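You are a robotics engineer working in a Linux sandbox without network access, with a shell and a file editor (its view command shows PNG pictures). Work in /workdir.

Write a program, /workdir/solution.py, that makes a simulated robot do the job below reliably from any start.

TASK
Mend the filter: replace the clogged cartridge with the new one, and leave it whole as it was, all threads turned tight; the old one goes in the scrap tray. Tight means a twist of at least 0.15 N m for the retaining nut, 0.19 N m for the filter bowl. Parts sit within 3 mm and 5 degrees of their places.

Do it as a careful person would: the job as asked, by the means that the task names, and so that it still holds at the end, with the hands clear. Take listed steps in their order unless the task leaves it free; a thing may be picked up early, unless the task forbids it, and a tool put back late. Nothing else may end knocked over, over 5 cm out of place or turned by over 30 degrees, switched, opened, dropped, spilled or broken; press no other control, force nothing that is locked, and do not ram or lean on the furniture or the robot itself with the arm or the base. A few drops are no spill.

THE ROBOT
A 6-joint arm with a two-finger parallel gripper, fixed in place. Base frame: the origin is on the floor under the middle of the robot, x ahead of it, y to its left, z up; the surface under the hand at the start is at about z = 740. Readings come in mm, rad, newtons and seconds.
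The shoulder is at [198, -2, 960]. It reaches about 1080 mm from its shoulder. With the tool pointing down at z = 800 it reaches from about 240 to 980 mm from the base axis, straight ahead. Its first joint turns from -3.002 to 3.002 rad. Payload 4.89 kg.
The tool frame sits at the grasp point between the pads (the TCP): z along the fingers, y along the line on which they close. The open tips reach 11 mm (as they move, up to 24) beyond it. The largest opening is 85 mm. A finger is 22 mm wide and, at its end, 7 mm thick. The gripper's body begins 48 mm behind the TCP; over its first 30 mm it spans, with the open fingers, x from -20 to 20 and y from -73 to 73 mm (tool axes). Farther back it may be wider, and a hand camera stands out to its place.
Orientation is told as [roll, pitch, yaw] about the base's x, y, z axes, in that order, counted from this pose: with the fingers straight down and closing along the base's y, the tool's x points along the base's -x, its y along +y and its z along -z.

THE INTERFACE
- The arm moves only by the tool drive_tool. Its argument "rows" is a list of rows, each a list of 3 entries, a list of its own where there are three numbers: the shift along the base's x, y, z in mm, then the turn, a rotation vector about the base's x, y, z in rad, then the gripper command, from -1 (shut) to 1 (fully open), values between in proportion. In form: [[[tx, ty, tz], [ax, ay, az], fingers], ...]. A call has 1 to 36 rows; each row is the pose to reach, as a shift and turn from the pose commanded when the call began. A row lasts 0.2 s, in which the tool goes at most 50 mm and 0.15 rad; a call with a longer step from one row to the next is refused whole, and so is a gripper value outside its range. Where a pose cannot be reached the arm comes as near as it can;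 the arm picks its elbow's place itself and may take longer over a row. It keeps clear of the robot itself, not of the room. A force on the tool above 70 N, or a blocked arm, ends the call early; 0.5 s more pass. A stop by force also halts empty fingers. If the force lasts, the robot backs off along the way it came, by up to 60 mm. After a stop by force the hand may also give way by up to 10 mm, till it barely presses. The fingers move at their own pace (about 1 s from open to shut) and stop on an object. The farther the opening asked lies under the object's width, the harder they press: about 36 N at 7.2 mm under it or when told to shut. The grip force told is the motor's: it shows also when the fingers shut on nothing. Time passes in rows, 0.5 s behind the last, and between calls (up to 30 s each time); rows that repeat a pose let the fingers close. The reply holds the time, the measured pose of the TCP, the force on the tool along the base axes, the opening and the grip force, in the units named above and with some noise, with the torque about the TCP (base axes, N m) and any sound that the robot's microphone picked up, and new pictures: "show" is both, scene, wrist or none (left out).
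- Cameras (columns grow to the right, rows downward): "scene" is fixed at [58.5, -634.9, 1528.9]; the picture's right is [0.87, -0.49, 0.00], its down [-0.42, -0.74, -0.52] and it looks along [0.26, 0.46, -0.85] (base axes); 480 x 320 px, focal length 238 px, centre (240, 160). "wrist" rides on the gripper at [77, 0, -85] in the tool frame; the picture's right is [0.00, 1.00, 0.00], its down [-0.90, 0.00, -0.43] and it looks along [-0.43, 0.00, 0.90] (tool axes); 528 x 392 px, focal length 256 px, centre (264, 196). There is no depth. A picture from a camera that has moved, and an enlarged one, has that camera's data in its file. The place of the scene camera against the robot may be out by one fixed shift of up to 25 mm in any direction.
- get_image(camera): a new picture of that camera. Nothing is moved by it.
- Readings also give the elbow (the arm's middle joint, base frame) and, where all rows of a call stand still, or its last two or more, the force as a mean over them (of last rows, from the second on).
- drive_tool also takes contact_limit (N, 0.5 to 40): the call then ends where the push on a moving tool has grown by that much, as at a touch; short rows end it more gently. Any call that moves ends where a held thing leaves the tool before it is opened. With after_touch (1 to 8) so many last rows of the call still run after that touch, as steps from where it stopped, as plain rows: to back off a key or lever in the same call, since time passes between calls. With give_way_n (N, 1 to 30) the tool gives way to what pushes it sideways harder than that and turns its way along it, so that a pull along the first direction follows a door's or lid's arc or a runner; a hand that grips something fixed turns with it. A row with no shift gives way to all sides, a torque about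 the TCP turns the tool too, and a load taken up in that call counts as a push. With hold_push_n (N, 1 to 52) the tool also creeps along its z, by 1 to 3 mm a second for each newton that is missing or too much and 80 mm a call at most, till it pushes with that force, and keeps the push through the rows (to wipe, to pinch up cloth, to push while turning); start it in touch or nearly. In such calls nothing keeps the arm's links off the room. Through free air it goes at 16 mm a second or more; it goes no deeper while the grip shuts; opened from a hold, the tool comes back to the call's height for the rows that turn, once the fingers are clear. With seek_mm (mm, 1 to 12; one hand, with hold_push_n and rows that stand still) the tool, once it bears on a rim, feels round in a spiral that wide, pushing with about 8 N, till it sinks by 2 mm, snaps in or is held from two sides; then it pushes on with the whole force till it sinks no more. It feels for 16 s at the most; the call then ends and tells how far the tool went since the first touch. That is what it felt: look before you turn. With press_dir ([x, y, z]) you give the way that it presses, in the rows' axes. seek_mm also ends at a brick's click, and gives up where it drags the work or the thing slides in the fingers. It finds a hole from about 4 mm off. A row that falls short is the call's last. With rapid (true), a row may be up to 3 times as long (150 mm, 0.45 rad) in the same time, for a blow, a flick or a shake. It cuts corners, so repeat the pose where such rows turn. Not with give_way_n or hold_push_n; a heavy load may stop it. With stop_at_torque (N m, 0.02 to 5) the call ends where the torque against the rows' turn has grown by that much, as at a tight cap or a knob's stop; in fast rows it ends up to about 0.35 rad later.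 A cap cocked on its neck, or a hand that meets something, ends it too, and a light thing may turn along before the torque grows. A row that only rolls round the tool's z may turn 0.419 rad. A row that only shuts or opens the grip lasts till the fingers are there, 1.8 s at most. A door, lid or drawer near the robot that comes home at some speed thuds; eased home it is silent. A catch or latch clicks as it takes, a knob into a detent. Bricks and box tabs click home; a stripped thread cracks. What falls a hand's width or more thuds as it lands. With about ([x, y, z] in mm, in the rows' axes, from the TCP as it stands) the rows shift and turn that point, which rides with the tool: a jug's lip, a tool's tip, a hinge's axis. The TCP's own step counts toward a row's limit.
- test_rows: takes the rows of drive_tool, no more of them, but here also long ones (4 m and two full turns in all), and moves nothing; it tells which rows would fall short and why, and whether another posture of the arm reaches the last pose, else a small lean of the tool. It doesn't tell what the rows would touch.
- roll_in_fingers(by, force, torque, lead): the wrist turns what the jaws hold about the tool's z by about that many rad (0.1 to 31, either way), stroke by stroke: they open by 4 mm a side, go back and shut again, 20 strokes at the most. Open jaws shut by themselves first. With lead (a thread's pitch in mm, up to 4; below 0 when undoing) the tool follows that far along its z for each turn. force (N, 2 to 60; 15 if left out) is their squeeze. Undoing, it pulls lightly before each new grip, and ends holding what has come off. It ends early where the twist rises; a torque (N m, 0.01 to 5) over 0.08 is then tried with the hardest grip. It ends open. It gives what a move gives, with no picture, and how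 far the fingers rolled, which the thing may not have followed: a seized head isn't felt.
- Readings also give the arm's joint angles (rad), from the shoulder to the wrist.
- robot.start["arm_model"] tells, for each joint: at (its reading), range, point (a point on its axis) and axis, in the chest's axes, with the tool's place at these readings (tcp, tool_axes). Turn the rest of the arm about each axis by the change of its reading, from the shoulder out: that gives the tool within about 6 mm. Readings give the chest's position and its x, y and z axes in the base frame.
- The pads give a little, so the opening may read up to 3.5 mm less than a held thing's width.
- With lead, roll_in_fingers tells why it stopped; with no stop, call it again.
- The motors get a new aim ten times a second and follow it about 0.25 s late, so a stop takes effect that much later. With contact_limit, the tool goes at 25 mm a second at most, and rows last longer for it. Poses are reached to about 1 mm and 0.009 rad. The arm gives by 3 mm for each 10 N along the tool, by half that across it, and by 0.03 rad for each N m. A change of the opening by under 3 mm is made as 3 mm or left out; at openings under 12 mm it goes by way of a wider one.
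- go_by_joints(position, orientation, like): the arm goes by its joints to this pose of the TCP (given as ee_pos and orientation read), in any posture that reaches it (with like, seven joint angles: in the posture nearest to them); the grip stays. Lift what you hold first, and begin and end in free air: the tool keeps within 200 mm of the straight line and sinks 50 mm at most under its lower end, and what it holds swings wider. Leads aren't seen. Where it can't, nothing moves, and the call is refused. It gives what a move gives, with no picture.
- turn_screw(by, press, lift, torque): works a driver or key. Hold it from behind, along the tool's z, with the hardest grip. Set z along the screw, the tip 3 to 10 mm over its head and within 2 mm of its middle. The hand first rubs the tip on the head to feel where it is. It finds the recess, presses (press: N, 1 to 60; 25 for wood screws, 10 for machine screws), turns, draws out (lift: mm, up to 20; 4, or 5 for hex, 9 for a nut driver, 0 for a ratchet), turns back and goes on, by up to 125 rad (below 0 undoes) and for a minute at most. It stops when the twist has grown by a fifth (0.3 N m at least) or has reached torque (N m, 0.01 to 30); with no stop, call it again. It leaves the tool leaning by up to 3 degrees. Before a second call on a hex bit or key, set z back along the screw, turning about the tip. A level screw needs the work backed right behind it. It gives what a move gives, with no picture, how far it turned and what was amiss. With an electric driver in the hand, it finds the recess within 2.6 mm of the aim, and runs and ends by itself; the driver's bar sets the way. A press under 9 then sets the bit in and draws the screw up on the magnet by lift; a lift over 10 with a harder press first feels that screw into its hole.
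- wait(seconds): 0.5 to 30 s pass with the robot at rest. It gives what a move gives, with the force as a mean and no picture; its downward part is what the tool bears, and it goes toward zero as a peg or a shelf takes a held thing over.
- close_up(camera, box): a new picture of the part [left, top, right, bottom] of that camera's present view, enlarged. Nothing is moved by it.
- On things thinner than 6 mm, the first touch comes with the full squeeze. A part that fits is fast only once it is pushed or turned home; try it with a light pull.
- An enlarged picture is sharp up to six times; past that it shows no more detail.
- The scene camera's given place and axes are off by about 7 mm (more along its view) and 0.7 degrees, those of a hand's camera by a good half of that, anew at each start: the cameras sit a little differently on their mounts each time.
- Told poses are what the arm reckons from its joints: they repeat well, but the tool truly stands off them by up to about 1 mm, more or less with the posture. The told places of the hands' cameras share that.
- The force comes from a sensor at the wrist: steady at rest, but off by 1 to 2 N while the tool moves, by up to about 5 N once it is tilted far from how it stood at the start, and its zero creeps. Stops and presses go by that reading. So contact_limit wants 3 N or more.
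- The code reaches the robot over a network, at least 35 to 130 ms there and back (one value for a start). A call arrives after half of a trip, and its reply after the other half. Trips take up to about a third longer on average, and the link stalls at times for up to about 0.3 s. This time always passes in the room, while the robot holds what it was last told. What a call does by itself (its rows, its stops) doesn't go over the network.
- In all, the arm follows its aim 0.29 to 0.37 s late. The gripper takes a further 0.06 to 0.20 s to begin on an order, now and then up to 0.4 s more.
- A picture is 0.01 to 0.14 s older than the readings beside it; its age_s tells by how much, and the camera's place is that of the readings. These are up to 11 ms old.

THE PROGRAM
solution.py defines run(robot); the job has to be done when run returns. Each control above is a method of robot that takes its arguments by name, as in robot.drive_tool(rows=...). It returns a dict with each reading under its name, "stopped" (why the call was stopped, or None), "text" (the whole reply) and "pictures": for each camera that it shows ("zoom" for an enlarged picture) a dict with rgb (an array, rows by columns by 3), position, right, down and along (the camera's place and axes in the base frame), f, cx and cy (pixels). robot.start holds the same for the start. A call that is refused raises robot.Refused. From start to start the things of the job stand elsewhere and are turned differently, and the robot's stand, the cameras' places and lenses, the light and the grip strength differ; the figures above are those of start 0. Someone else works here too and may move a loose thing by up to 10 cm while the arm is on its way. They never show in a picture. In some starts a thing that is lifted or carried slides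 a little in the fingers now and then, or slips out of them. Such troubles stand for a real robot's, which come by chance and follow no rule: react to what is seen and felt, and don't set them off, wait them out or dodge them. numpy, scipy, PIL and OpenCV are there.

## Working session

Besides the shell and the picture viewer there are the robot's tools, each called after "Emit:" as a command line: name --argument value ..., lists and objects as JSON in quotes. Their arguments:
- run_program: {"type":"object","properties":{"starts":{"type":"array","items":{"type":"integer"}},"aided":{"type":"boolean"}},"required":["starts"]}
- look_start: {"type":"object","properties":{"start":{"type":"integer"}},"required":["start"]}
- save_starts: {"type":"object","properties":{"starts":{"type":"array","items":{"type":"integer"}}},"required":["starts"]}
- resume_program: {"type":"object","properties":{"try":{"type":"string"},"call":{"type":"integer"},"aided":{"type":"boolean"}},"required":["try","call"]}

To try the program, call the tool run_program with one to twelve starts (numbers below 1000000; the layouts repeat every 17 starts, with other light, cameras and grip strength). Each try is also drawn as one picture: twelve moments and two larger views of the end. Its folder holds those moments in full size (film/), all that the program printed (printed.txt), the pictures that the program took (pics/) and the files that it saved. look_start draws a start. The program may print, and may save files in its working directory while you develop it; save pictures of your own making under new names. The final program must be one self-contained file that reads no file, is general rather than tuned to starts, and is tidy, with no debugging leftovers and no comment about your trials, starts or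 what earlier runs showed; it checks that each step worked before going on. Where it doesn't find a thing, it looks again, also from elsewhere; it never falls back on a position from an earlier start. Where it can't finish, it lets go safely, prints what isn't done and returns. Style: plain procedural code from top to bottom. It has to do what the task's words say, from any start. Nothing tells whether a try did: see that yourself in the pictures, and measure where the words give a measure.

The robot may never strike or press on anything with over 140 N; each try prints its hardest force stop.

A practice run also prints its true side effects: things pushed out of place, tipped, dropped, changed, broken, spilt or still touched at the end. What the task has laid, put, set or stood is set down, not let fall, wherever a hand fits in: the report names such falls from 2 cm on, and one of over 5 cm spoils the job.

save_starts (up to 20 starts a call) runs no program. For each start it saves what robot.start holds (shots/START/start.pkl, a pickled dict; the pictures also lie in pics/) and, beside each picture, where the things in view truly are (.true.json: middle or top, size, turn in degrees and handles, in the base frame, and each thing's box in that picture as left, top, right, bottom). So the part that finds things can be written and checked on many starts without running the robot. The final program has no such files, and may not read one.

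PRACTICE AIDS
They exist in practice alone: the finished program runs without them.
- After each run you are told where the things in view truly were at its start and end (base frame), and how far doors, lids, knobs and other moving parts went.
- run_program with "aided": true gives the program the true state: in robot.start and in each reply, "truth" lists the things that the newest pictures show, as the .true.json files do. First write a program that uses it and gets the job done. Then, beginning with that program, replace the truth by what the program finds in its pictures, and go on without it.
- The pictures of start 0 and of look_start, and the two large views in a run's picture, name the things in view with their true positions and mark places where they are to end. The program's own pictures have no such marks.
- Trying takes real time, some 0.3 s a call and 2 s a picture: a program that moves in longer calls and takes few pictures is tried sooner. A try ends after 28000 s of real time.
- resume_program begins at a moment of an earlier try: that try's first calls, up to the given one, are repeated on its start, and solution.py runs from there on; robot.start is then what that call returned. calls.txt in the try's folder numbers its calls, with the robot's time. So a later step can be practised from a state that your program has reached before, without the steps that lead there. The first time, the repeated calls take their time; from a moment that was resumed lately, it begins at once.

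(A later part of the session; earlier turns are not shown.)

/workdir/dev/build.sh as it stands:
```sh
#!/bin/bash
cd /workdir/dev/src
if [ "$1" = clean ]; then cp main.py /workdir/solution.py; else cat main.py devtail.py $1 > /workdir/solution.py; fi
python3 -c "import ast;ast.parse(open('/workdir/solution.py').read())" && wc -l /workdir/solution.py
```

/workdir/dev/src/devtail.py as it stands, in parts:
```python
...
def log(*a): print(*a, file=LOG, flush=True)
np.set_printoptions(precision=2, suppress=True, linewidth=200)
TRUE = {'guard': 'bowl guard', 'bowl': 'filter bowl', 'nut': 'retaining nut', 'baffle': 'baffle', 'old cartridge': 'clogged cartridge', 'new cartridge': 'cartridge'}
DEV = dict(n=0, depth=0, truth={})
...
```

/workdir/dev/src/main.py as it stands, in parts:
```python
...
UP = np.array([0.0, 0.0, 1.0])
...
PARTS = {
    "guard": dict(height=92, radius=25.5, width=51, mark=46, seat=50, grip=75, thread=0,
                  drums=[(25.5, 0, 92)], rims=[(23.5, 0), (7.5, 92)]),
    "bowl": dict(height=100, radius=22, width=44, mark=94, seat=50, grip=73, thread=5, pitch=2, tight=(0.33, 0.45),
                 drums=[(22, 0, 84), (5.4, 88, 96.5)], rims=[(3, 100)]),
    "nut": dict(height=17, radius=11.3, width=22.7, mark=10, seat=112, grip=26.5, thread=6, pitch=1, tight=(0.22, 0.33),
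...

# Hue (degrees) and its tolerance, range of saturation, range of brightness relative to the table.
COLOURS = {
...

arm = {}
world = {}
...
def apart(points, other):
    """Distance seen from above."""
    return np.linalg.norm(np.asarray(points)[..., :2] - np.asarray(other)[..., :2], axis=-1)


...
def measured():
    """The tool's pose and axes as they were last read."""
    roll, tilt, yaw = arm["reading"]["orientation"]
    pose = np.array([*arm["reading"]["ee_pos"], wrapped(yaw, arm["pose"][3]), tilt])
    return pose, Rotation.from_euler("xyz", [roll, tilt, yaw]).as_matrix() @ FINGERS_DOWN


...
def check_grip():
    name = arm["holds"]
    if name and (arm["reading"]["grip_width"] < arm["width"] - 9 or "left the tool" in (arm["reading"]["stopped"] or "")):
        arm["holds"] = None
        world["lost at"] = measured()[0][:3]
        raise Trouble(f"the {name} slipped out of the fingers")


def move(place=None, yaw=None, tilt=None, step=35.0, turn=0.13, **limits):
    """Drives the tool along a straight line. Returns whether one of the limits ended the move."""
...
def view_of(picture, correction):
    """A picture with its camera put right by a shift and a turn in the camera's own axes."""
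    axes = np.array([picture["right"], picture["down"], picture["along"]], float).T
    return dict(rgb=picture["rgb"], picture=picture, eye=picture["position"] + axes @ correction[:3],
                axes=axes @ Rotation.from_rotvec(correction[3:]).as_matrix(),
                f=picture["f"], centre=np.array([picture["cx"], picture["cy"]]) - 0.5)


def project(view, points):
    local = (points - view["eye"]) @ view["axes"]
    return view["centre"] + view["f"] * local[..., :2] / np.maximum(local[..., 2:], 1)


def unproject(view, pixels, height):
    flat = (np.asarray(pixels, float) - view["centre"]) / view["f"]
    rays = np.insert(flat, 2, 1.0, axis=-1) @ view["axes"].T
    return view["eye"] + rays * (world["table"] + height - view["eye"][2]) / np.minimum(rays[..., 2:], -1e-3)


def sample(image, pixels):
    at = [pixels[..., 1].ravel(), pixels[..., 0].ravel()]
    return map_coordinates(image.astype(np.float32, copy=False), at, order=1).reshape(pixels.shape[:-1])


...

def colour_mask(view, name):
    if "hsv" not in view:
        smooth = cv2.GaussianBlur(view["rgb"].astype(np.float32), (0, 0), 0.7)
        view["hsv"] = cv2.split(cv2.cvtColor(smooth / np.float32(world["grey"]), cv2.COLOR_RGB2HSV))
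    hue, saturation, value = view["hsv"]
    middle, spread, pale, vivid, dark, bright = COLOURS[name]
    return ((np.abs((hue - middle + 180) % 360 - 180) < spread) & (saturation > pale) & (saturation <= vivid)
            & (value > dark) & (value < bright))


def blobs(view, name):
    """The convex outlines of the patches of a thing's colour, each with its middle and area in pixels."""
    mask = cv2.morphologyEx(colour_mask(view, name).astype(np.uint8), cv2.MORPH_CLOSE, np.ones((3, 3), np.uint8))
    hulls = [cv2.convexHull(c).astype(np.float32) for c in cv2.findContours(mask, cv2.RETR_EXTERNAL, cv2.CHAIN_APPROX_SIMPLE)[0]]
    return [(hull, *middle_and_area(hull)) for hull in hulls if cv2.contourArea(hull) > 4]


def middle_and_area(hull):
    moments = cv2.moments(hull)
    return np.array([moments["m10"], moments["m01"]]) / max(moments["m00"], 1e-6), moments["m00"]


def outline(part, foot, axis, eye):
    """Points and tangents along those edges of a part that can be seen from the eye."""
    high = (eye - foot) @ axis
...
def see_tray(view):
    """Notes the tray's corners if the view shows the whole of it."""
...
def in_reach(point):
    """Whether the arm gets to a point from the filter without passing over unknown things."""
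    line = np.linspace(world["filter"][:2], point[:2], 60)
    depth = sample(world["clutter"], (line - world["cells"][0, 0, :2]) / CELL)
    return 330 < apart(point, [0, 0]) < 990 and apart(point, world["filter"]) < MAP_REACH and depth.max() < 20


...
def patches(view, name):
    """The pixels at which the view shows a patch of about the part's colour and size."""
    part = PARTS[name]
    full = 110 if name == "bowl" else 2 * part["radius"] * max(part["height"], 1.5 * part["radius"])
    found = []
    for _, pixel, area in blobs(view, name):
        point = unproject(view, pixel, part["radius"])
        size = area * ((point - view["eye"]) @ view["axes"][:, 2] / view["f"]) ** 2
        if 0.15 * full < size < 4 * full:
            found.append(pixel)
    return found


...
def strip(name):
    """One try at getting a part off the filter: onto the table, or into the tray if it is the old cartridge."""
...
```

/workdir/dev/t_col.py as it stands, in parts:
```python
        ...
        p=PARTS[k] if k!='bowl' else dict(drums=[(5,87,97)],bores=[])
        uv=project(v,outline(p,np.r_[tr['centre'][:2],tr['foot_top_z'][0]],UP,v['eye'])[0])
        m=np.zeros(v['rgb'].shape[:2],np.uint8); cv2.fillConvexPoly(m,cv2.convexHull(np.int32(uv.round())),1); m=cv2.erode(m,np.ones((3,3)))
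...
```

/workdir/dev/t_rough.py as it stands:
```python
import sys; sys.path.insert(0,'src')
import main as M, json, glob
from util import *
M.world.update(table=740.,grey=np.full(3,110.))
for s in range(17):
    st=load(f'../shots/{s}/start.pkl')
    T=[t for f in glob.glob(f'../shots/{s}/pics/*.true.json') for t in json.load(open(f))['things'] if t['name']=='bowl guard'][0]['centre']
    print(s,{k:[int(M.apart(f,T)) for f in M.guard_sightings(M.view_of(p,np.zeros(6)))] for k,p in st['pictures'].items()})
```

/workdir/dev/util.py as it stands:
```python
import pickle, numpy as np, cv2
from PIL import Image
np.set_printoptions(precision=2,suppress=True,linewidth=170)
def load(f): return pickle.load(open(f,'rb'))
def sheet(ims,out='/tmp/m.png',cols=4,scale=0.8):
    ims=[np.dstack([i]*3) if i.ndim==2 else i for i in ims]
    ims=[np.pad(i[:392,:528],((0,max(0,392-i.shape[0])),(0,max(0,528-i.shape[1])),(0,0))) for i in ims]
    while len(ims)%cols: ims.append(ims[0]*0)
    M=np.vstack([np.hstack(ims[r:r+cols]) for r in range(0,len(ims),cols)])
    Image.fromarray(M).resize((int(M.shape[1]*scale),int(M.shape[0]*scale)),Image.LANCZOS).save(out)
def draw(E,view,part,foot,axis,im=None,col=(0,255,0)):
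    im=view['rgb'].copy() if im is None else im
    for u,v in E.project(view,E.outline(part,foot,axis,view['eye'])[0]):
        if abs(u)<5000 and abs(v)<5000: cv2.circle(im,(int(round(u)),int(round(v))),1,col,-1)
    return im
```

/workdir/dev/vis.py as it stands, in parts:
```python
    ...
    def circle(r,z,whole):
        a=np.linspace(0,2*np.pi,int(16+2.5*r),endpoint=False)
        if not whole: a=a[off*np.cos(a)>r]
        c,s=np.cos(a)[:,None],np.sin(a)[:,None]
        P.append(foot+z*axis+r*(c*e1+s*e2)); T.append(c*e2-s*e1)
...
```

```bash
cd /workdir/dev; cat > t_h.py <<'E'
import sys; sys.path.insert(0,'src')
import main as E
from util import *
ims=[]
W=load('../runs/020_start8/p0029.pkl')['world']
import glob
fs=sorted(glob.glob('../runs/020_start8/p0*.pkl'))
for f in [fs[0],fs[1],'../runs/020_start8/p0039.pkl']:
    d=load(f); E.world.update(W)
    v=E.view_of(d['pic'],E.world['correction'])
    m=E.colour_mask(v,'new cartridge')
    px=E.project(v,np.array([380,-724,765.])).round().astype(int)
    print(W['grey'],px,[c[px[1]-2:px[1]+3,px[0]-2:px[0]+3].mean() for c in v['hsv']] if 0<px[0]<520 and 0<px[1]<390 else '')
    ims+=[v['rgb'],m.astype(np.uint8)*255]
for n in (238,):
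    d=load(f'../runs/020_start13/p{n:04d}.pkl'); E.world.update(d['world'])
    v=E.view_of(d['pic'],E.world['correction'])
    ims+=[v['rgb'],E.colour_mask(v,'old cartridge').astype(np.uint8)*255]
sheet(ims,cols=4,scale=0.75)
E
python3 t_h.py
```

```text
[151.28 141.85 136.98] [ 84 198] [np.float32(94.57093), np.float32(0.038616575), np.float32(1.1509409)]
[151.28 141.85 136.98] [239 198] [np.float32(67.82477), np.float32(0.06203548), np.float32(0.6801875)]
[151.28 141.85 136.98] [234 227] [np.float32(71.16798), np.float32(0.093814515), np.float32(0.42679328)]
```

View /tmp/m.png

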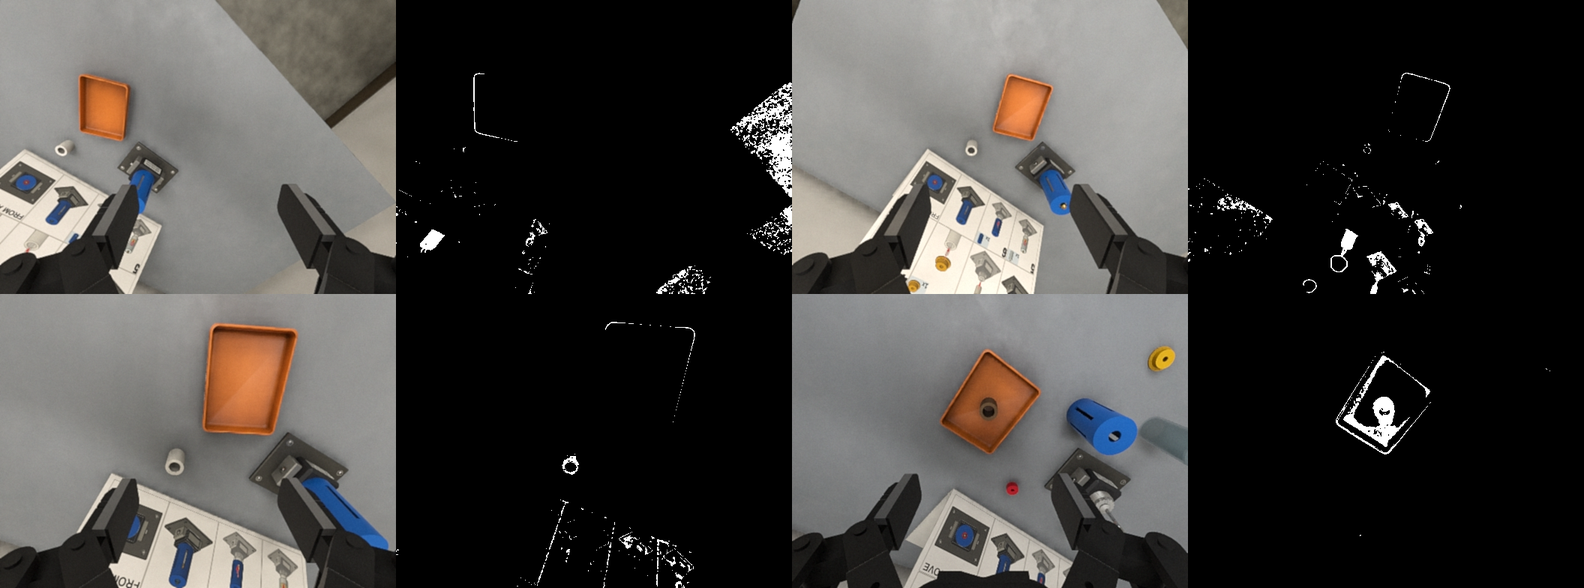

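```bash
cd /workdir/dev; cat > t_col2.py <<'E'
import sys,glob,json; sys.path.insert(0,'src')
import main as E
from util import *
def hsv(v):
    smooth=cv2.GaussianBlur(v['rgb'].astype(np.float32),(0,0),0.7)
    h,s,val=cv2.split(cv2.cvtColor(smooth/np.float32(E.world['grey']),cv2.COLOR_RGB2HSV))
    small=cv2.resize(v['rgb'].max(2),None,fx=64/v['f'],fy=64/v['f'],interpolation=cv2.INTER_AREA)
    bg=cv2.resize(cv2.medianBlur(small,21),v['rgb'].shape[1::-1]).astype(np.float32)
    return h,s,val,smooth.max(2)/(bg+1)
for run in sorted(glob.glob('../runs/020_*')+glob.glob('../runs/016_*')+glob.glob('../runs/017_*')):
    fs=sorted(glob.glob(run+'/p0*.pkl')); W=load(fs[-1])['world']; E.world.update(W)
    acc={}
    for f in fs:
        d=load(f); v=E.view_of(d['pic'],W['correction'])
        if v['f']>300: continue
        H=None
        for t in d['truth'] or []:
            if t['name'] in('cartridge','clogged cartridge') and t['centre'][2]<770:
                a=np.linspace(0,6.28,24); P=np.array(t['centre'])+np.c_[10.8*np.cos(a),10.8*np.sin(a),17+0*a]
                px=E.project(v,P)
                if px.min()<3 or px[:,0].max()>520 or px[:,1].max()>260: continue
                H=H or hsv(v)
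                acc.setdefault(t['name'],[]).append([np.median(E.sample(c,px)) for c in H])
    print(run[8:],np.round(W['grey']),*[f"\n   {k[:4]} n{len(a)} lo{np.percentile(a,10,0)} hi{np.percentile(a,90,0)}" for k,a in acc.items()])
E
python3 t_col2.py
```

```text
016_start1 [118. 112. 117.] 
   cart n8 lo[54.98  0.06  1.47  1.59] hi[60.86  0.08  1.98  1.84] 
   clog n2 lo[30.3   0.44  0.78  0.68] hi[30.57  0.45  0.95  0.72]
016_start10 [121. 124. 127.] 
   cart n10 lo[37.25  0.09  1.5   1.6 ] hi[38.67  0.11  1.75  1.77] 
   clog n2 lo[28.29  0.45  0.84  0.69] hi[28.64  0.46  0.85  0.7 ]
017_start1 [118. 112. 117.] 
   cart n8 lo[54.43  0.06  1.51  1.63] hi[61.99  0.08  1.92  1.85] 
   clog n16 lo[28.61  0.44  0.71  0.65] hi[30.87  0.48  0.93  0.78]
017_start2 [117. 118. 117.] 
   cart n4 lo[42.92  0.07  1.38  1.52] hi[43.83  0.08  1.64  1.71]
020_start0 [122. 122. 120.] 
   cart n11 lo[37.37  0.07  1.52  1.61] hi[38.58  0.1   1.67  1.82] 
   clog n3 lo[28.78  0.46  0.74  0.68] hi[29.07  0.47  0.88  0.73]
020_start11 [124. 122. 119.] 
   cart n6 lo[38.4   0.08  1.31  1.61] hi[39.75  0.09  1.73  1.84] 
   clog n2 lo[28.03  0.48  0.81  0.68] hi[28.17  0.48  0.81  0.71]
020_start13 [144. 138. 139.] 
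   cart n5 lo[68.51  0.07  1.17  1.48] hi[71.48  0.07  1.52  1.83] 
   clog n3 lo[31.15  0.44  0.65  0.68] hi[31.35  0.47  0.71  0.73]
020_start16 [141. 144. 146.] 
   cart n9 lo[37.72  0.06  1.4   1.51] hi[41.35  0.1   1.69  1.7 ] 
   clog n2 lo[28.92  0.46  0.66  0.67] hi[29.07  0.46  0.75  0.68]
020_start3 [119. 117. 116.] 
   cart n12 lo[73.06  0.05  1.52  1.57] hi[80.51  0.06  1.81  1.82] 
   clog n4 lo[31.37  0.44  0.72  0.67] hi[31.63  0.46  0.93  0.73]
020_start8 [151. 142. 137.] 
   cart n21 lo[83.16  0.03  1.27  1.53] hi[142.15   0.05   1.67   1.65]
```

```bash
cd /workdir/dev; python3 - <<'E'
s=open('src/main.py').read()
def rep(a,b):
    global s
    assert s.count(a)==1,(a,s.count(a))
    s=s.replace(a,b)
def cut(start,end,new):
    global s
    i=s.index(start); j=s.index(end,i)
    s=s[:i]+new+s[j:]
cut('# Hue (degrees)','arm = {}','''# Hue (degrees) and its tolerance, range of saturation, range of brightness relative to the surroundings.
COLOURS = {
    "guard": (215, 22, 0.5, 1, 0.15, 99),
    "bowl": (43, 15, 0.35, 1, 0.4, 99),
    "nut": (357, 14, 0.45, 1, 0.3, 99),
    "baffle": (42, 12, 0.55, 1, 0.4, 99),
    "old cartridge": (28, 14, 0.3, 0.58, 0.2, 99),
    "new cartridge": (0, 181, 0, 0.25, 1.22, 99),
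    "tray": (21, 10, 0.6, 1, 0.6, 99),
}

''')
cut('def colour_mask(','def blobs(','''def colour_mask(view, name):
    if "hsv" not in view:
        smooth = cv2.GaussianBlur(view["rgb"].astype(np.float32), (0, 0), 0.7)
        hue, saturation, _ = cv2.split(cv2.cvtColor(smooth / np.float32(world["grey"]), cv2.COLOR_RGB2HSV))
        small = cv2.resize(view["rgb"].max(2), None, fx=64 / view["f"], fy=64 / view["f"], interpolation=cv2.INTER_AREA)
        surroundings = cv2.resize(cv2.medianBlur(small, 21), hue.shape[::-1])
        view["hsv"] = hue, saturation, smooth.max(2) / (surroundings + 1.0)
    hue, saturation, value = view["hsv"]
    middle, spread, pale, vivid, dark, bright = COLOURS[name]
    return ((np.abs((hue - middle + 180) % 360 - 180) < spread) & (saturation >= pale) & (saturation <= vivid)
            & (value > dark) & (value < bright))


''')
open('src/main.py','w').write(s)
E
cat > t_pat.py <<'E'
import sys,glob,json; sys.path.insert(0,'src')
import main as E
from util import *
TRUE = {'guard': 'bowl guard', 'bowl': 'filter bowl', 'nut': 'retaining nut', 'baffle': 'baffle', 'old cartridge': 'clogged cartridge', 'new cartridge': 'cartridge'}
miss=[];fal=[]
tot={k:[0,0,0,0] for k in TRUE}
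for run in sorted(sum([glob.glob(f'../runs/{a}_*') for a in sys.argv[1:]],[])):
    fs=sorted(glob.glob(run+'/p0*.pkl')); W=load(fs[-1])['world']; E.world.update(W)
    if 'clutter' not in E.world or True:
        try: E.world.update({k:v for k,v in load(run+'/world.pkl').items() if k in('cells','clutter')})
        except Exception: E.world['clutter']=np.zeros((193,193)); E.world['cells']=np.zeros((193,193,3))
    for f in fs:
        d=load(f); v=E.view_of(d['pic'],W['correction'])
        if v['f']>300: continue
        for name,tn in TRUE.items():
            T=[t for t in d['truth'] or [] if t['name']==tn and 'centre' in t]
            p=E.PARTS[name]
            P=[E.unproject(v,px,p['mark']) for px in E.patches(v,name)]
            P=[q for q in P if E.in_reach(q) and E.apart(q,W['filter'])>60]
            hit=[q for q in P if T and E.apart(q,T[0]['centre'])<25]
            if T and T[0]['foot_top_z'][0]<746:
                px=E.project(v,np.array(T[0]['foot_top_z'][0]*E.UP+np.array(T[0]['centre'])*[1,1,0]+p['mark']*E.UP))
                if 15<px[0]<513 and 15<px[1]<230:
                    tot[name][0]+=1; tot[name][1]+=bool(hit)
                    if not hit: miss.append((f,name,px.round(),v))
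            tot[name][2]+=len(P)-len(hit); tot[name][3]+=1
            if len(P)>len(hit): fal.append((f,name,[E.project(v,q).round() for q in P],v))
        E.see_tray(v); E.world['tray']=W.get('tray')
print(tot)
for m in miss[:12]: print(m[:3])
ims=[]
for f,name,px,v in miss[:3]+fal[::max(1,len(fal)//3)][:3]:
    im=v['rgb'].copy()
    for q in np.reshape(px,(-1,2)): cv2.circle(im,tuple(int(a) for a in q),20,(255,0,255),1)
    cv2.putText(im,name,(5,20),0,0.7,(255,0,255),2)
    ims+=[im,E.colour_mask(v,name).astype(np.uint8)*255]
if ims: sheet(ims,cols=4,scale=0.7)
E
python3 t_pat.py 020 016 017
```

```text
{'guard': [81, 81, 95, 214], 'bowl': [32, 32, 62, 214], 'nut': [42, 42, 14, 214], 'baffle': [37, 37, 59, 214], 'old cartridge': [35, 12, 142, 214], 'new cartridge': [97, 97, 401, 214]}
('../runs/016_start1/p0313.pkl', 'old cartridge', array([263., 150.]))
('../runs/016_start1/p0626.pkl', 'old cartridge', array([119., 205.]))
('../runs/016_start10/p0312.pkl', 'old cartridge', array([267., 152.]))
('../runs/017_start1/p0239.pkl', 'old cartridge', array([263., 151.]))
('../runs/017_start1/p0285.pkl', 'old cartridge', array([243., 189.]))
('../runs/017_start1/p0288.pkl', 'old cartridge', array([341., 127.]))
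('../runs/017_start1/p0307.pkl', 'old cartridge', array([252., 217.]))
('../runs/017_start1/p0310.pkl', 'old cartridge', array([356., 135.]))
('../runs/017_start1/p0576.pkl', 'old cartridge', array([109., 180.]))
('../runs/017_start1/p0584.pkl', 'old cartridge', array([ 49., 178.]))
('../runs/017_start1/p0586.pkl', 'old cartridge', array([248., 229.]))
('../runs/017_start1/p0588.pkl', 'old cartridge', array([219., 104.]))
```

View /tmp/m.png

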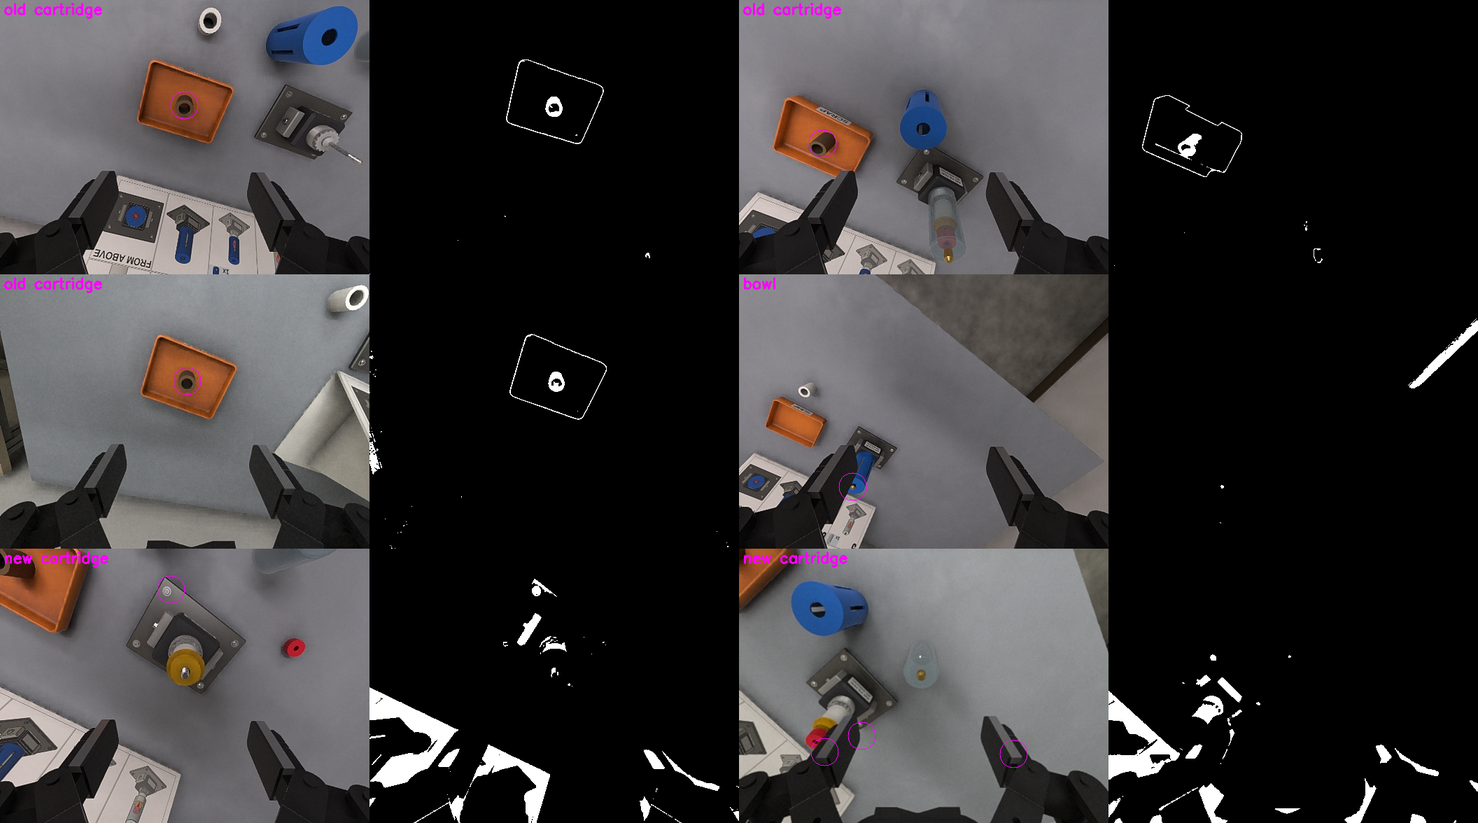

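```bash
cd /workdir/dev; python3 - <<'E'
s=open('src/main.py').read()
def rep(a,b):
    global s
    assert s.count(a)==1,(a,s.count(a))
    s=s.replace(a,b)
def cut(start,end,new):
    global s
    i=s.index(start); j=s.index(end,i)
    s=s[:i]+new+s[j:]
rep('smooth.max(2) / (surroundings + 1.0)','smooth.max(2) / np.maximum(surroundings, 0.85 * world["grey"].max())')
cut('def blobs(','def middle_and_area(','''def blobs(view, name):
    """The convex outlines of the solid patches of a thing's colour, each with its middle and area in pixels."""
    mask = cv2.morphologyEx(colour_mask(view, name).astype(np.uint8), cv2.MORPH_CLOSE, np.ones((3, 3), np.uint8))
    _, labels, stats, _ = cv2.connectedComponentsWithStats(mask)
    found = []
    for label in np.flatnonzero(stats[1:, cv2.CC_STAT_AREA] > 7) + 1:
        hull = cv2.convexHull(cv2.findNonZero((labels == label).astype(np.uint8))).astype(np.float32)
        pixel, area = middle_and_area(hull)
        if 4 < area < 3 * stats[label, cv2.CC_STAT_AREA]:
            found.append((hull, pixel, area))
    return found


''')
rep('''    for _, pixel, area in blobs(view, name):
        point = unproject(view, pixel, part["radius"])
        size = area * ((point - view["eye"]) @ view["axes"][:, 2] / view["f"]) ** 2
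        if 0.15 * full < size < 4 * full:
''','''    for hull, pixel, area in blobs(view, name):
        point = unproject(view, pixel, part["radius"])
        size = area * ((point - view["eye"]) @ view["axes"][:, 2] / view["f"]) ** 2
        short, long = sorted(cv2.minAreaRect(hull)[1])
        if 0.15 * full < size < 4 * full and long < 4 * short:
''')
open('src/main.py','w').write(s)
E
python3 t_pat.py 020 016 017; python3 t_rough.py | tail -18 | cut -c1-150
```

```text
{'guard': [81, 81, 93, 214], 'bowl': [32, 32, 46, 214], 'nut': [42, 42, 14, 214], 'baffle': [37, 37, 57, 214], 'old cartridge': [35, 34, 79, 214], 'new cartridge': [97, 97, 82, 214]}
('../runs/020_start3/p0236.pkl', 'old cartridge', array([176., 227.]))
0 {'scene': [7], 'wrist': [4]}
1 {'scene': [40], 'wrist': [9]}
2 {'scene': [9], 'wrist': [7]}
3 {'scene': [20], 'wrist': []}
4 {'scene': [24], 'wrist': [15]}
5 {'scene': [9], 'wrist': [4]}
6 {'scene': [23], 'wrist': [6]}
7 {'scene': [43], 'wrist': [7]}
8 {'scene': [25], 'wrist': []}
9 {'scene': [9], 'wrist': [19]}
10 {'scene': [11], 'wrist': [12]}
11 {'scene': [18], 'wrist': []}
12 {'scene': [30], 'wrist': []}
13 {'scene': [25], 'wrist': [49]}
14 {'scene': [32], 'wrist': [6]}
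15 {'scene': [27], 'wrist': [26]}
16 {'scene': [19], 'wrist': []}
```

View /tmp/m.png

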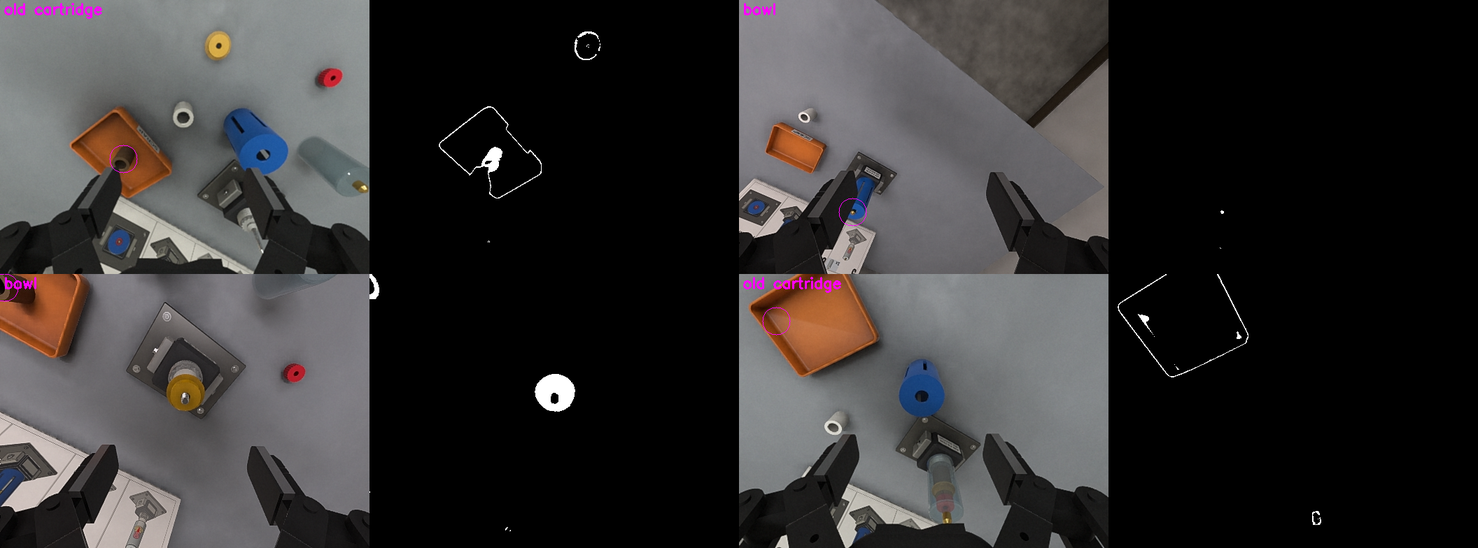

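```bash
cd /workdir/dev; cat > ed.py <<'E'
class Ed:
    def __init__(s,f='/workdir/dev/src/main.py'): s.f=f; s.s=open(f).read()
    def rep(s,a,b,n=1):
        assert s.s.count(a)==n,(a,s.s.count(a)); s.s=s.s.replace(a,b)
    def cut(s,start,end,new):
        i=s.s.index(start); j=s.s.index(end,i); s.s=s.s[:i]+new+s.s[j:]
    def save(s): open(s.f,'w').write(s.s)
E
python3 - <<'E'
from ed import Ed
e=Ed()
e.rep('''    "old cartridge": (28, 14, 0.3, 0.58, 0.2, 99),
''','''    "old cartridge": (28, 14, 0.3, 0.58, 0.2, 1.4),
    "old cartridge in the tray": (28, 14, 0.3, 0.58, 0.2, 0.88),
''')
e.rep('def patches(view, name):','def patches(view, name, colour=None):')
e.rep('for hull, pixel, area in blobs(view, name):','for hull, pixel, area in blobs(view, colour or name):')
e.rep('for pixel in patches(view, name)]\n    return any(cv2','for pixel in patches(view, name, name + " in the tray")]\n    return any(cv2')
e.rep('''        check_grip()
        if stopped and not limits:''','''        check_grip()
        if stopped and "left the tool" in stopped:
            return move(goal[:3], *goal[3:], step, turn, **limits)
        if stopped and not limits:''')
e.rep('''        place = arm["pose"][:3]
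        for pull in (1.8, 3.6):
            move(place + pull * UP)
            if arm["rest"] - arm["reading"]["force"][2] > 3:
                break
        else:
            return
''','''        place, before = arm["pose"][:3], measured()[0][2]
        move(place + 4 * UP)
        if measured()[0][2] - before > 2.2:
            return
''')
e.rep('''    arm["rest"] = arm["reading"]["force"][2]
''','')
e.rep('return top + 14 + max','return top + 20 + max')
e.save()
E
cat > stat.py <<'E'
import sys,glob,re
for d in sorted(sum([glob.glob(f'/workdir/runs/{a}_*') for a in sys.argv[1:]],[])):
    L=open(d+'/log.txt').read().split('\n')
    print(d[14:])
    seen=set()
    for i,l in enumerate(L):
        if 'HELD' in l:
            m=re.search(r'HELD (.*?) \[(.*?)\] tilt (\S+)',l); v=[float(x) for x in m[2].split()]
            key=(m[1],round(v[2]/2),m[3])
            if (abs(v[2])>2.2 or float(m[3])>1 or abs(v[0])>2.5) and key not in seen: seen.add(key); print('   ',l.split()[0],m[1],v,m[3])
        if '> seek' in l: print('    seek',L[i+1].split()[0],[x.strip() for x in L[max(0,i-12):i] if 'put_on' in x or 'offset_from_grip  ' in x or 'feel_down' in x],L[i+2].strip())
        if 'heard' in l and 'pop' not in l and 'snap' not in l: print('   ',l.split()[0],l[-40:])
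E
python3 stat.py 020; ./build.sh
```

```text
020_start0
020_start11
020_start13
020_start16
    39 bowl guard [0.12, -0.08, 3.7] 0
    seek 259 ['> put_on new cartridge', '< offset_from_grip  [-0.5   0.06  0.  ]', '< feel_down  106.80'] < seek  105.50
020_start3
    229 clogged cartridge [0.1, 0.25, -2.3] 0
    445 bowl guard [0.08, 0.21, 4.6] 0
    450 bowl guard [-1.06, -0.48, 5.3] 0
020_start8
1027 /workdir/solution.py
```

Emit:
run_program --starts '[8,4,7,9,12,14,15,19,22,23]' --aided true

```text
start 8: the program ran to its end; ended at 1140 s after 457 calls; force stops 0; side effects: none; picture: runs/021_start8/film.png
truly, at the start (base frame, mm): cartridge middle [380.0, -724.0, 757.0], turned -69.0 degrees; filter bowl middle [570.0, -650.0, 840.0], turned 180.0 degrees; bowl guard middle [570.0, -650.0, 836.0], turned 180.0 degrees; scrap tray top [403.0, -577.0, 744.0], turned -63.0 degrees
truly, at the end (base frame, mm): cartridge middle [570.0, -650.0, 824.0], turned -56.0 degrees; retaining nut middle [570.0, -650.0, 860.0], turned 106.0 degrees; filter bowl middle [570.0, -650.0, 840.0], turned 132.0 degrees; bowl guard middle [570.0, -650.0, 836.0], turned -177.0 degrees; clogged cartridge middle [404.0, -579.0, 761.0], turned -130.0 degrees; scrap tray top [403.0, -577.0, 744.0], turned -63.0 degrees; leaflet middle [514.0, -895.0, 873.0], turned -178.0 degrees; scrap tray middle [403.0, -577.0, 752.0], turned -63.0 degrees
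The filter has its new cartridge and is whole and tight; the old one is in the tray.
calls 457 cpu 20

start 4: the program ran to its end; ended at 679 s after 290 calls; force stops 0; side effects: none; picture: runs/021_start4/film.png
truly, at the start (base frame, mm): cartridge middle [351.0, -665.0, 757.0], turned -132.0 degrees; filter bowl middle [520.0, -700.0, 840.0], turned 180.0 degrees; bowl guard middle [520.0, -700.0, 836.0], turned 180.0 degrees; clogged cartridge middle [520.0, -700.0, 824.0], turned 180.0 degrees; scrap tray top [223.0, -602.0, 744.0], turned 54.0 degrees
truly, at the end (base frame, mm): cartridge middle [351.0, -665.0, 757.0], turned -132.0 degrees; baffle middle [659.0, -541.0, 745.0], turned -166.0 degrees; retaining nut middle [459.0, -480.0, 748.0], turned 121.0 degrees; filter bowl middle [539.0, -560.0, 790.0], turned -42.0 degrees; bowl guard middle [420.0, -600.0, 786.0], turned 178.0 degrees; clogged cartridge middle [223.0, -603.0, 761.0], turned -139.0 degrees; scrap tray top [223.0, -602.0, 744.0], turned 54.0 degrees; scrap tray middle [223.0, -602.0, 752.0], turned 54.0 degrees; leaflet middle [484.0, -898.0, 873.0], turned -178.0 degrees
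Trying again: the new cartridge is no longer where it was.
Trying again: the new cartridge is no longer where it was.
Trying again: the new cartridge is no longer where it was.
Trying again: the new cartridge is no longer where it was.
Trying again: the new cartridge is no longer where it was.
Trying again: the new cartridge is no longer where it was.
Trying again: the new cartridge is no longer where it was.
Stopped because the new cartridge is no longer where it was. Not done: fitting the new cartridge, fitting the baffle, fitting the nut, fitting the bowl, fitting the guard.
calls 290 cpu 18

start 7: the program ran to its end; ended at 663 s after 290 calls; force stops 0; side effects: none; picture: runs/021_start7/film.png
truly, at the start (base frame, mm): cartridge middle [414.0, -685.0, 757.0], turned 143.0 degrees; filter bowl middle [520.0, -650.0, 840.0], turned 180.0 degrees; bowl guard middle [520.0, -650.0, 836.0], turned 180.0 degrees; scrap tray top [276.0, -503.0, 744.0], turned -175.0 degrees; scrap tray middle [276.0, -503.0, 752.0], turned -175.0 degrees
truly, at the end (base frame, mm): cartridge middle [414.0, -685.0, 757.0], turned 143.0 degrees; baffle middle [640.0, -570.0, 745.0], turned 167.0 degrees; retaining nut middle [339.0, -651.0, 748.0], turned 102.0 degrees; filter bowl middle [540.0, -510.0, 790.0], turned -39.0 degrees; bowl guard middle [419.0, -551.0, 786.0], turned 179.0 degrees; leaflet middle [585.0, -922.0, 873.0], turned 171.0 degrees
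Trying again: the new cartridge is no longer where it was.
Trying again: the new cartridge is no longer where it was.
Trying again: the new cartridge is no longer where it was.
Trying again: the new cartridge is no longer where it was.
Trying again: the new cartridge is no longer where it was.
Trying again: the new cartridge is no longer where it was.
Trying again: the new cartridge is no longer where it was.
Stopped because the new cartridge is no longer where it was. Not done: fitting the new cartridge, fitting the baffle, fitting the nut, fitting the bowl, fitting the guard.
calls 290 cpu 18

start 9: the program ran to its end; ended at 1147 s after 458 calls; force stops 0; side effects: none; picture: runs/021_start9/film.png
truly, at the start (base frame, mm): cartridge middle [602.0, 162.0, 757.0], turned -29.0 degrees; filter bowl middle [600.0, 470.0, 840.0], turned -90.0 degrees; bowl guard middle [600.0, 470.0, 836.0], turned -90.0 degrees; scrap tray top [522.0, 331.0, 744.0], turned -35.0 degrees
truly, at the end (base frame, mm): cartridge middle [600.0, 470.0, 824.0], turned -51.0 degrees; retaining nut middle [600.0, 470.0, 860.0], turned -178.0 degrees; filter bowl middle [600.0, 470.0, 840.0], turned -137.0 degrees; bowl guard middle [600.0, 470.0, 836.0], turned -90.0 degrees; clogged cartridge middle [523.0, 331.0, 761.0], turned -102.0 degrees; scrap tray top [522.0, 331.0, 744.0], turned -35.0 degrees; leaflet middle [791.0, 564.0, 873.0], turned -88.0 degrees; scrap tray middle [522.0, 331.0, 752.0], turned -35.0 degrees
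The filter has its new cartridge and is whole and tight; the old one is in the tray.
calls 458 cpu 22

start 12: the program ran to its end; ended at 675 s after 290 calls; force stops 0; side effects: none; picture: runs/021_start12/film.png
truly, at the start (base frame, mm): cartridge middle [513.0, 273.0, 757.0], turned 53.0 degrees; bowl guard middle [600.0, 470.0, 836.0], turned -90.0 degrees; scrap tray top [641.0, 176.0, 744.0], turned -94.0 degrees; scrap tray middle [641.0, 176.0, 752.0], turned -94.0 degrees
truly, at the end (base frame, mm): cartridge middle [513.0, 273.0, 757.0], turned 53.0 degrees; baffle middle [380.0, 410.0, 745.0], turned -81.0 degrees; retaining nut middle [520.0, 590.0, 748.0], turned -179.0 degrees; filter bowl middle [461.0, 491.0, 790.0], turned 50.0 degrees; bowl guard middle [500.0, 371.0, 786.0], turned -91.0 degrees; clogged cartridge middle [641.0, 176.0, 761.0], turned -113.0 degrees; scrap tray top [641.0, 176.0, 744.0], turned -94.0 degrees; scrap tray middle [641.0, 176.0, 752.0], turned -94.0 degrees; leaflet middle [819.0, 355.0, 873.0], turned -91.0 degrees
Trying again: the new cartridge is no longer where it was.
Trying again: the new cartridge is no longer where it was.
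Trying again: the new cartridge is no longer where it was.
Trying again: the new cartridge is no longer where it was.
Trying again: the new cartridge is no longer where it was.
Trying again: the new cartridge is no longer where it was.
Trying again: the new cartridge is no longer where it was.
Stopped because the new cartridge is no longer where it was. Not done: fitting the new cartridge, fitting the baffle, fitting the nut, fitting the bowl, fitting the guard.
calls 290 cpu 20

start 14: the program ran to its end; ended at 1155 s after 458 calls; force stops 0; side effects: none; picture: runs/021_start14/film.png
truly, at the start (base frame, mm): cartridge middle [348.0, -585.0, 757.0], turned 100.0 degrees; filter bowl middle [520.0, -700.0, 840.0], turned 180.0 degrees; bowl guard middle [520.0, -700.0, 836.0], turned 180.0 degrees; clogged cartridge middle [520.0, -700.0, 824.0], turned 180.0 degrees; scrap tray top [276.0, -750.0, 744.0], turned -155.0 degrees
truly, at the end (base frame, mm): cartridge middle [520.0, -700.0, 824.0], turned 83.0 degrees; retaining nut middle [520.0, -700.0, 860.0], turned 86.0 degrees; filter bowl middle [520.0, -700.0, 840.0], turned 133.0 degrees; bowl guard middle [520.0, -700.0, 836.0], turned -180.0 degrees; clogged cartridge middle [276.0, -750.0, 761.0], turned 164.0 degrees; scrap tray top [276.0, -750.0, 744.0], turned -155.0 degrees; leaflet middle [527.0, -970.0, 873.0], turned 179.0 degrees; scrap tray middle [276.0, -750.0, 752.0], turned -155.0 degrees
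The filter has its new cartridge and is whole and tight; the old one is in the tray.
calls 458 cpu 22

start 15: the program ran to its end; ended at 1159 s after 460 calls; force stops 0; side effects: none; picture: runs/021_start15/film.png
truly, at the start (base frame, mm): cartridge middle [190.0, -738.0, 757.0], turned -51.0 degrees; filter bowl middle [420.0, -650.0, 840.0], turned 180.0 degrees; bowl guard middle [420.0, -650.0, 836.0], turned 180.0 degrees; scrap tray top [238.0, -574.0, 744.0], turned 111.0 degrees; scrap tray middle [238.0, -574.0, 752.0], turned 111.0 degrees
truly, at the end (base frame, mm): cartridge middle [420.0, -650.0, 824.0], turned -33.0 degrees; retaining nut middle [420.0, -650.0, 860.0], turned 84.0 degrees; filter bowl middle [420.0, -650.0, 840.0], turned 132.0 degrees; bowl guard middle [420.0, -650.0, 836.0], turned -180.0 degrees; clogged cartridge middle [238.0, -574.0, 761.0], turned -133.0 degrees; scrap tray top [238.0, -574.0, 744.0], turned 111.0 degrees; leaflet middle [522.0, -882.0, 873.0], turned 167.0 degrees; scrap tray middle [238.0, -574.0, 752.0], turned 111.0 degrees
The filter has its new cartridge and is whole and tight; the old one is in the tray.
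calls 460 cpu 22

start 19: the program ran to its end; ended at 705 s after 290 calls; force stops 0; side effects: none; picture: runs/021_start19/film.png
truly, at the start (base frame, mm): cartridge middle [389.0, -553.0, 757.0], turned 143.0 degrees; filter bowl middle [470.0, -700.0, 840.0], turned 180.0 degrees; bowl guard middle [470.0, -700.0, 836.0], turned -180.0 degrees; scrap tray top [223.0, -675.0, 744.0], turned -147.0 degrees; scrap tray middle [223.0, -675.0, 752.0], turned -147.0 degrees
truly, at the end (base frame, mm): cartridge middle [389.0, -553.0, 757.0], turned 143.0 degrees; baffle middle [590.0, -620.0, 745.0], turned -170.0 degrees; retaining nut middle [350.0, -780.0, 748.0], turned 102.0 degrees; filter bowl middle [349.0, -620.0, 790.0], turned -53.0 degrees; bowl guard middle [469.0, -561.0, 786.0], turned -174.0 degrees; clogged cartridge middle [223.0, -676.0, 761.0], turned 164.0 degrees; scrap tray top [223.0, -675.0, 744.0], turned -147.0 degrees; scrap tray middle [223.0, -675.0, 752.0], turned -147.0 degrees
Trying again: the new cartridge is no longer where it was.
Trying again: the new cartridge is no longer where it was.
Trying again: the new cartridge is no longer where it was.
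Trying again: the new cartridge is no longer where it was.
Trying again: the new cartridge is no longer where it was.
Trying again: the new cartridge is no longer where it was.
Trying again: the new cartridge is no longer where it was.
Stopped because the new cartridge is no longer where it was. Not done: fitting the new cartridge, fitting the baffle, fitting the nut, fitting the bowl, fitting the guard.
calls 290 cpu 18

start 22: the program ran to its end; ended at 678 s after 296 calls; force stops 0; side effects: none; picture: runs/021_start22/film.png
truly, at the start (base frame, mm): cartridge middle [536.0, 321.0, 757.0], turned 111.0 degrees; bowl guard middle [600.0, 470.0, 836.0], turned -90.0 degrees; scrap tray top [614.0, 193.0, 744.0], turned 64.0 degrees; scrap tray middle [614.0, 193.0, 752.0], turned 64.0 degrees
truly, at the end (base frame, mm): cartridge middle [467.0, 320.0, 757.0], turned 112.0 degrees; baffle middle [540.0, 591.0, 745.0], turned -46.0 degrees; retaining nut middle [640.0, 331.0, 748.0], turned -171.0 degrees; filter bowl middle [460.0, 511.0, 790.0], turned 52.0 degrees; bowl guard middle [480.0, 390.0, 786.0], turned -89.0 degrees; clogged cartridge middle [615.0, 194.0, 761.0], turned -123.0 degrees; scrap tray top [614.0, 193.0, 744.0], turned 64.0 degrees; scrap tray middle [614.0, 193.0, 752.0], turned 64.0 degrees
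Trying again: the new cartridge is no longer where it was.
Trying again: the new cartridge is no longer where it was.
Trying again: the new cartridge is no longer where it was.
Trying again: the new cartridge is no longer where it was.
Trying again: the new cartridge is no longer where it was.
Trying again: the new cartridge is no longer where it was.
Trying again: the new cartridge is no longer where it was.
Stopped because the new cartridge is no longer where it was. Not done: fitting the new cartridge, fitting the baffle, fitting the nut, fitting the bowl, fitting the guard.
calls 296 cpu 22

start 23: the program ran to its end; ended at 1188 s after 474 calls; force stops 0; side effects: none; picture: runs/021_start23/film.png
truly, at the start (base frame, mm): cartridge middle [480.0, 388.0, 757.0], turned -19.0 degrees; bowl guard middle [600.0, 570.0, 836.0], turned -90.0 degrees; scrap tray top [618.0, 234.0, 744.0], turned 17.0 degrees; scrap tray middle [618.0, 234.0, 752.0], turned 17.0 degrees
truly, at the end (base frame, mm): retaining nut middle [600.0, 570.0, 860.0], turned -170.0 degrees; filter bowl middle [600.0, 570.0, 840.0], turned -139.0 degrees; bowl guard middle [600.0, 570.0, 836.0], turned -89.0 degrees; clogged cartridge middle [619.0, 235.0, 761.0], turned -56.0 degrees; scrap tray top [618.0, 234.0, 744.0], turned 17.0 degrees; leaflet middle [845.0, 633.0, 873.0], turned -103.0 degrees; scrap tray middle [618.0, 234.0, 752.0], turned 17.0 degrees
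Trying again: the guard has shifted in the fingers.
The filter has its new cartridge and is whole and tight; the old one is in the tray.
calls 474 cpu 21
```

```bash
cd /workdir/dev; python3 stat.py 021; grep -A5 "> offset_from_grip new" ../runs/021_start4/log.txt | head -8 | cut -c1-120; cat > t_zoom.py <<'E'
import sys,glob,json; sys.path.insert(0,'src')
import main as E
from util import *
TRUE = {'guard': 'bowl guard', 'bowl': 'filter bowl', 'nut': 'retaining nut', 'baffle': 'baffle', 'old cartridge': 'clogged cartridge', 'new cartridge': 'cartridge'}
acc={};ims=[]
for run in sorted(sum([glob.glob(f'../runs/{a}_*') for a in sys.argv[1:]],[])):
    L=open(run+'/log.txt').read().split('\n')
    for i,l in enumerate(L):
        if 'close_up' in l and ('> offset_from' in L[i-1] or '> resting' in L[i-1] or any('> height_on' in x for x in L[i-4:i])):
            ctx=[x for x in L[i-6:i] if '> ' in x][-1].split('> ')[1]
            name=[n for n in TRUE if ctx.strip().endswith(n)]
            if not name: continue
            name=name[0]
            d=load(f'{run}/p{int(l.split()[0]):04d}.pkl'); E.world.update(d['world'])
            T=[t for t in d['truth'] or [] if t['name']==TRUE[name] and 'centre' in t]
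            if not T or T[0]['tilt']>3: continue
            v=E.view_of(d['pic'],E.world['correction']); p=E.PARTS[name]
            foot=np.array(T[0]['centre'])-E.UP*p['height']/2
            shape=dict(drums=p["drums"][1:], rims=[]) if name == "bowl" else p
            hull=cv2.convexHull(np.int32(E.project(v,E.outline(shape,foot,E.UP,v['eye'])[0])))
            ins=cv2.fillConvexPoly(np.zeros(v['rgb'].shape[:2],np.uint8),hull,1)>0
            if not ins.any(): continue
            fr=E.colour_mask(v,name)[ins].mean()
            acc.setdefault((name,ctx.split()[0][:7],bool(d['holds'])),[]).append(fr)
            if fr<0.2 and len(ims)<8 and run not in acc: ims+=[v['rgb'],E.colour_mask(v,name).astype(np.uint8)*255]; acc[run]=[0]
for k,a in acc.items():
    if isinstance(k,tuple): print(k,len(a),np.round(np.percentile(a,[0,10,50]),2))
if ims: sheet(ims,cols=4,scale=0.6)
E
python3 t_zoom.py 020 021
```

```text
021_start12
021_start14
    seek 259 ['> put_on baffle', '< offset_from_grip  [-0.57  0.2   0.  ]', '< feel_down  149.90'] < seek  129.30
    seek 279 ['< offset_from_grip  [-0.2   0.24  0.  ]', '< feel_down  148.90'] < seek  144.60
021_start15
021_start19
021_start22
021_start23
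    282 retaining nut [0.56, 0.91, 4.2] 0
    437 bowl guard [1.32, 0.34, 3.2] 1
    440 bowl guard [1.35, 0.54, 2.6] 1
021_start4
021_start7
021_start8
021_start9
    seek 241 ['> put_on new cartridge', '< offset_from_grip  [0.56 0.12 0.  ]', '< feel_down  107.10'] < seek  105.20
    283 retaining nut [-0.49, 0.72, 3.3] 0
    284 retaining nut [0.32, -0.32, 2.8] 0
         > offset_from_grip new cartridge
 232       close_up [193, 193, 351, 311]
           < fit new cartridge (0.70,[ 351.15 -664.73  741.  ],[-0.  0.  1.])
           < shows_colour  False
       ! pick_up Trouble('the new cartridge is no longer where it was')
     ! build Trouble('the new cartridge is no longer where it was')
--
         > offset_from_grip new cartridge
('new cartridge', 'resting', False) 66 [0.39 0.44 0.56]
('guard', 'height_', False) 26 [0.88 0.89 0.9 ]
('guard', 'resting', False) 27 [0.85 0.88 0.91]
('bowl', 'height_', False) 25 [0.62 0.67 0.76]
('bowl', 'resting', False) 25 [0.72 0.74 0.82]
('nut', 'height_', False) 26 [0.88 0.89 0.92]
('nut', 'resting', False) 26 [0.82 0.86 0.89]
('baffle', 'height_', False) 25 [0.82 0.85 0.87]
('baffle', 'resting', False) 25 [0.86 0.88 0.92]
('old cartridge', 'height_', False) 15 [0.65 0.68 0.71]
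('new cartridge', 'offset_', False) 49 [0.   0.   0.02]
('new cartridge', 'offset_', True) 10 [0.27 0.29 0.32]
('new cartridge', 'height_', False) 10 [0.43 0.62 0.67]
('baffle', 'offset_', False) 10 [0.9  0.9  0.93]
('baffle', 'offset_', True) 10 [0.8  0.81 0.82]
('nut', 'offset_', False) 10 [0.88 0.88 0.91]
('nut', 'offset_', True) 10 [0.87 0.88 0.91]
('bowl', 'offset_', False) 10 [0.78 0.81 0.88]
('bowl', 'offset_', True) 10 [0.78 0.8  0.88]
('guard', 'offset_', False) 12 [0.91 0.91 0.92]
('guard', 'offset_', True) 12 [0.85 0.88 0.93]
```

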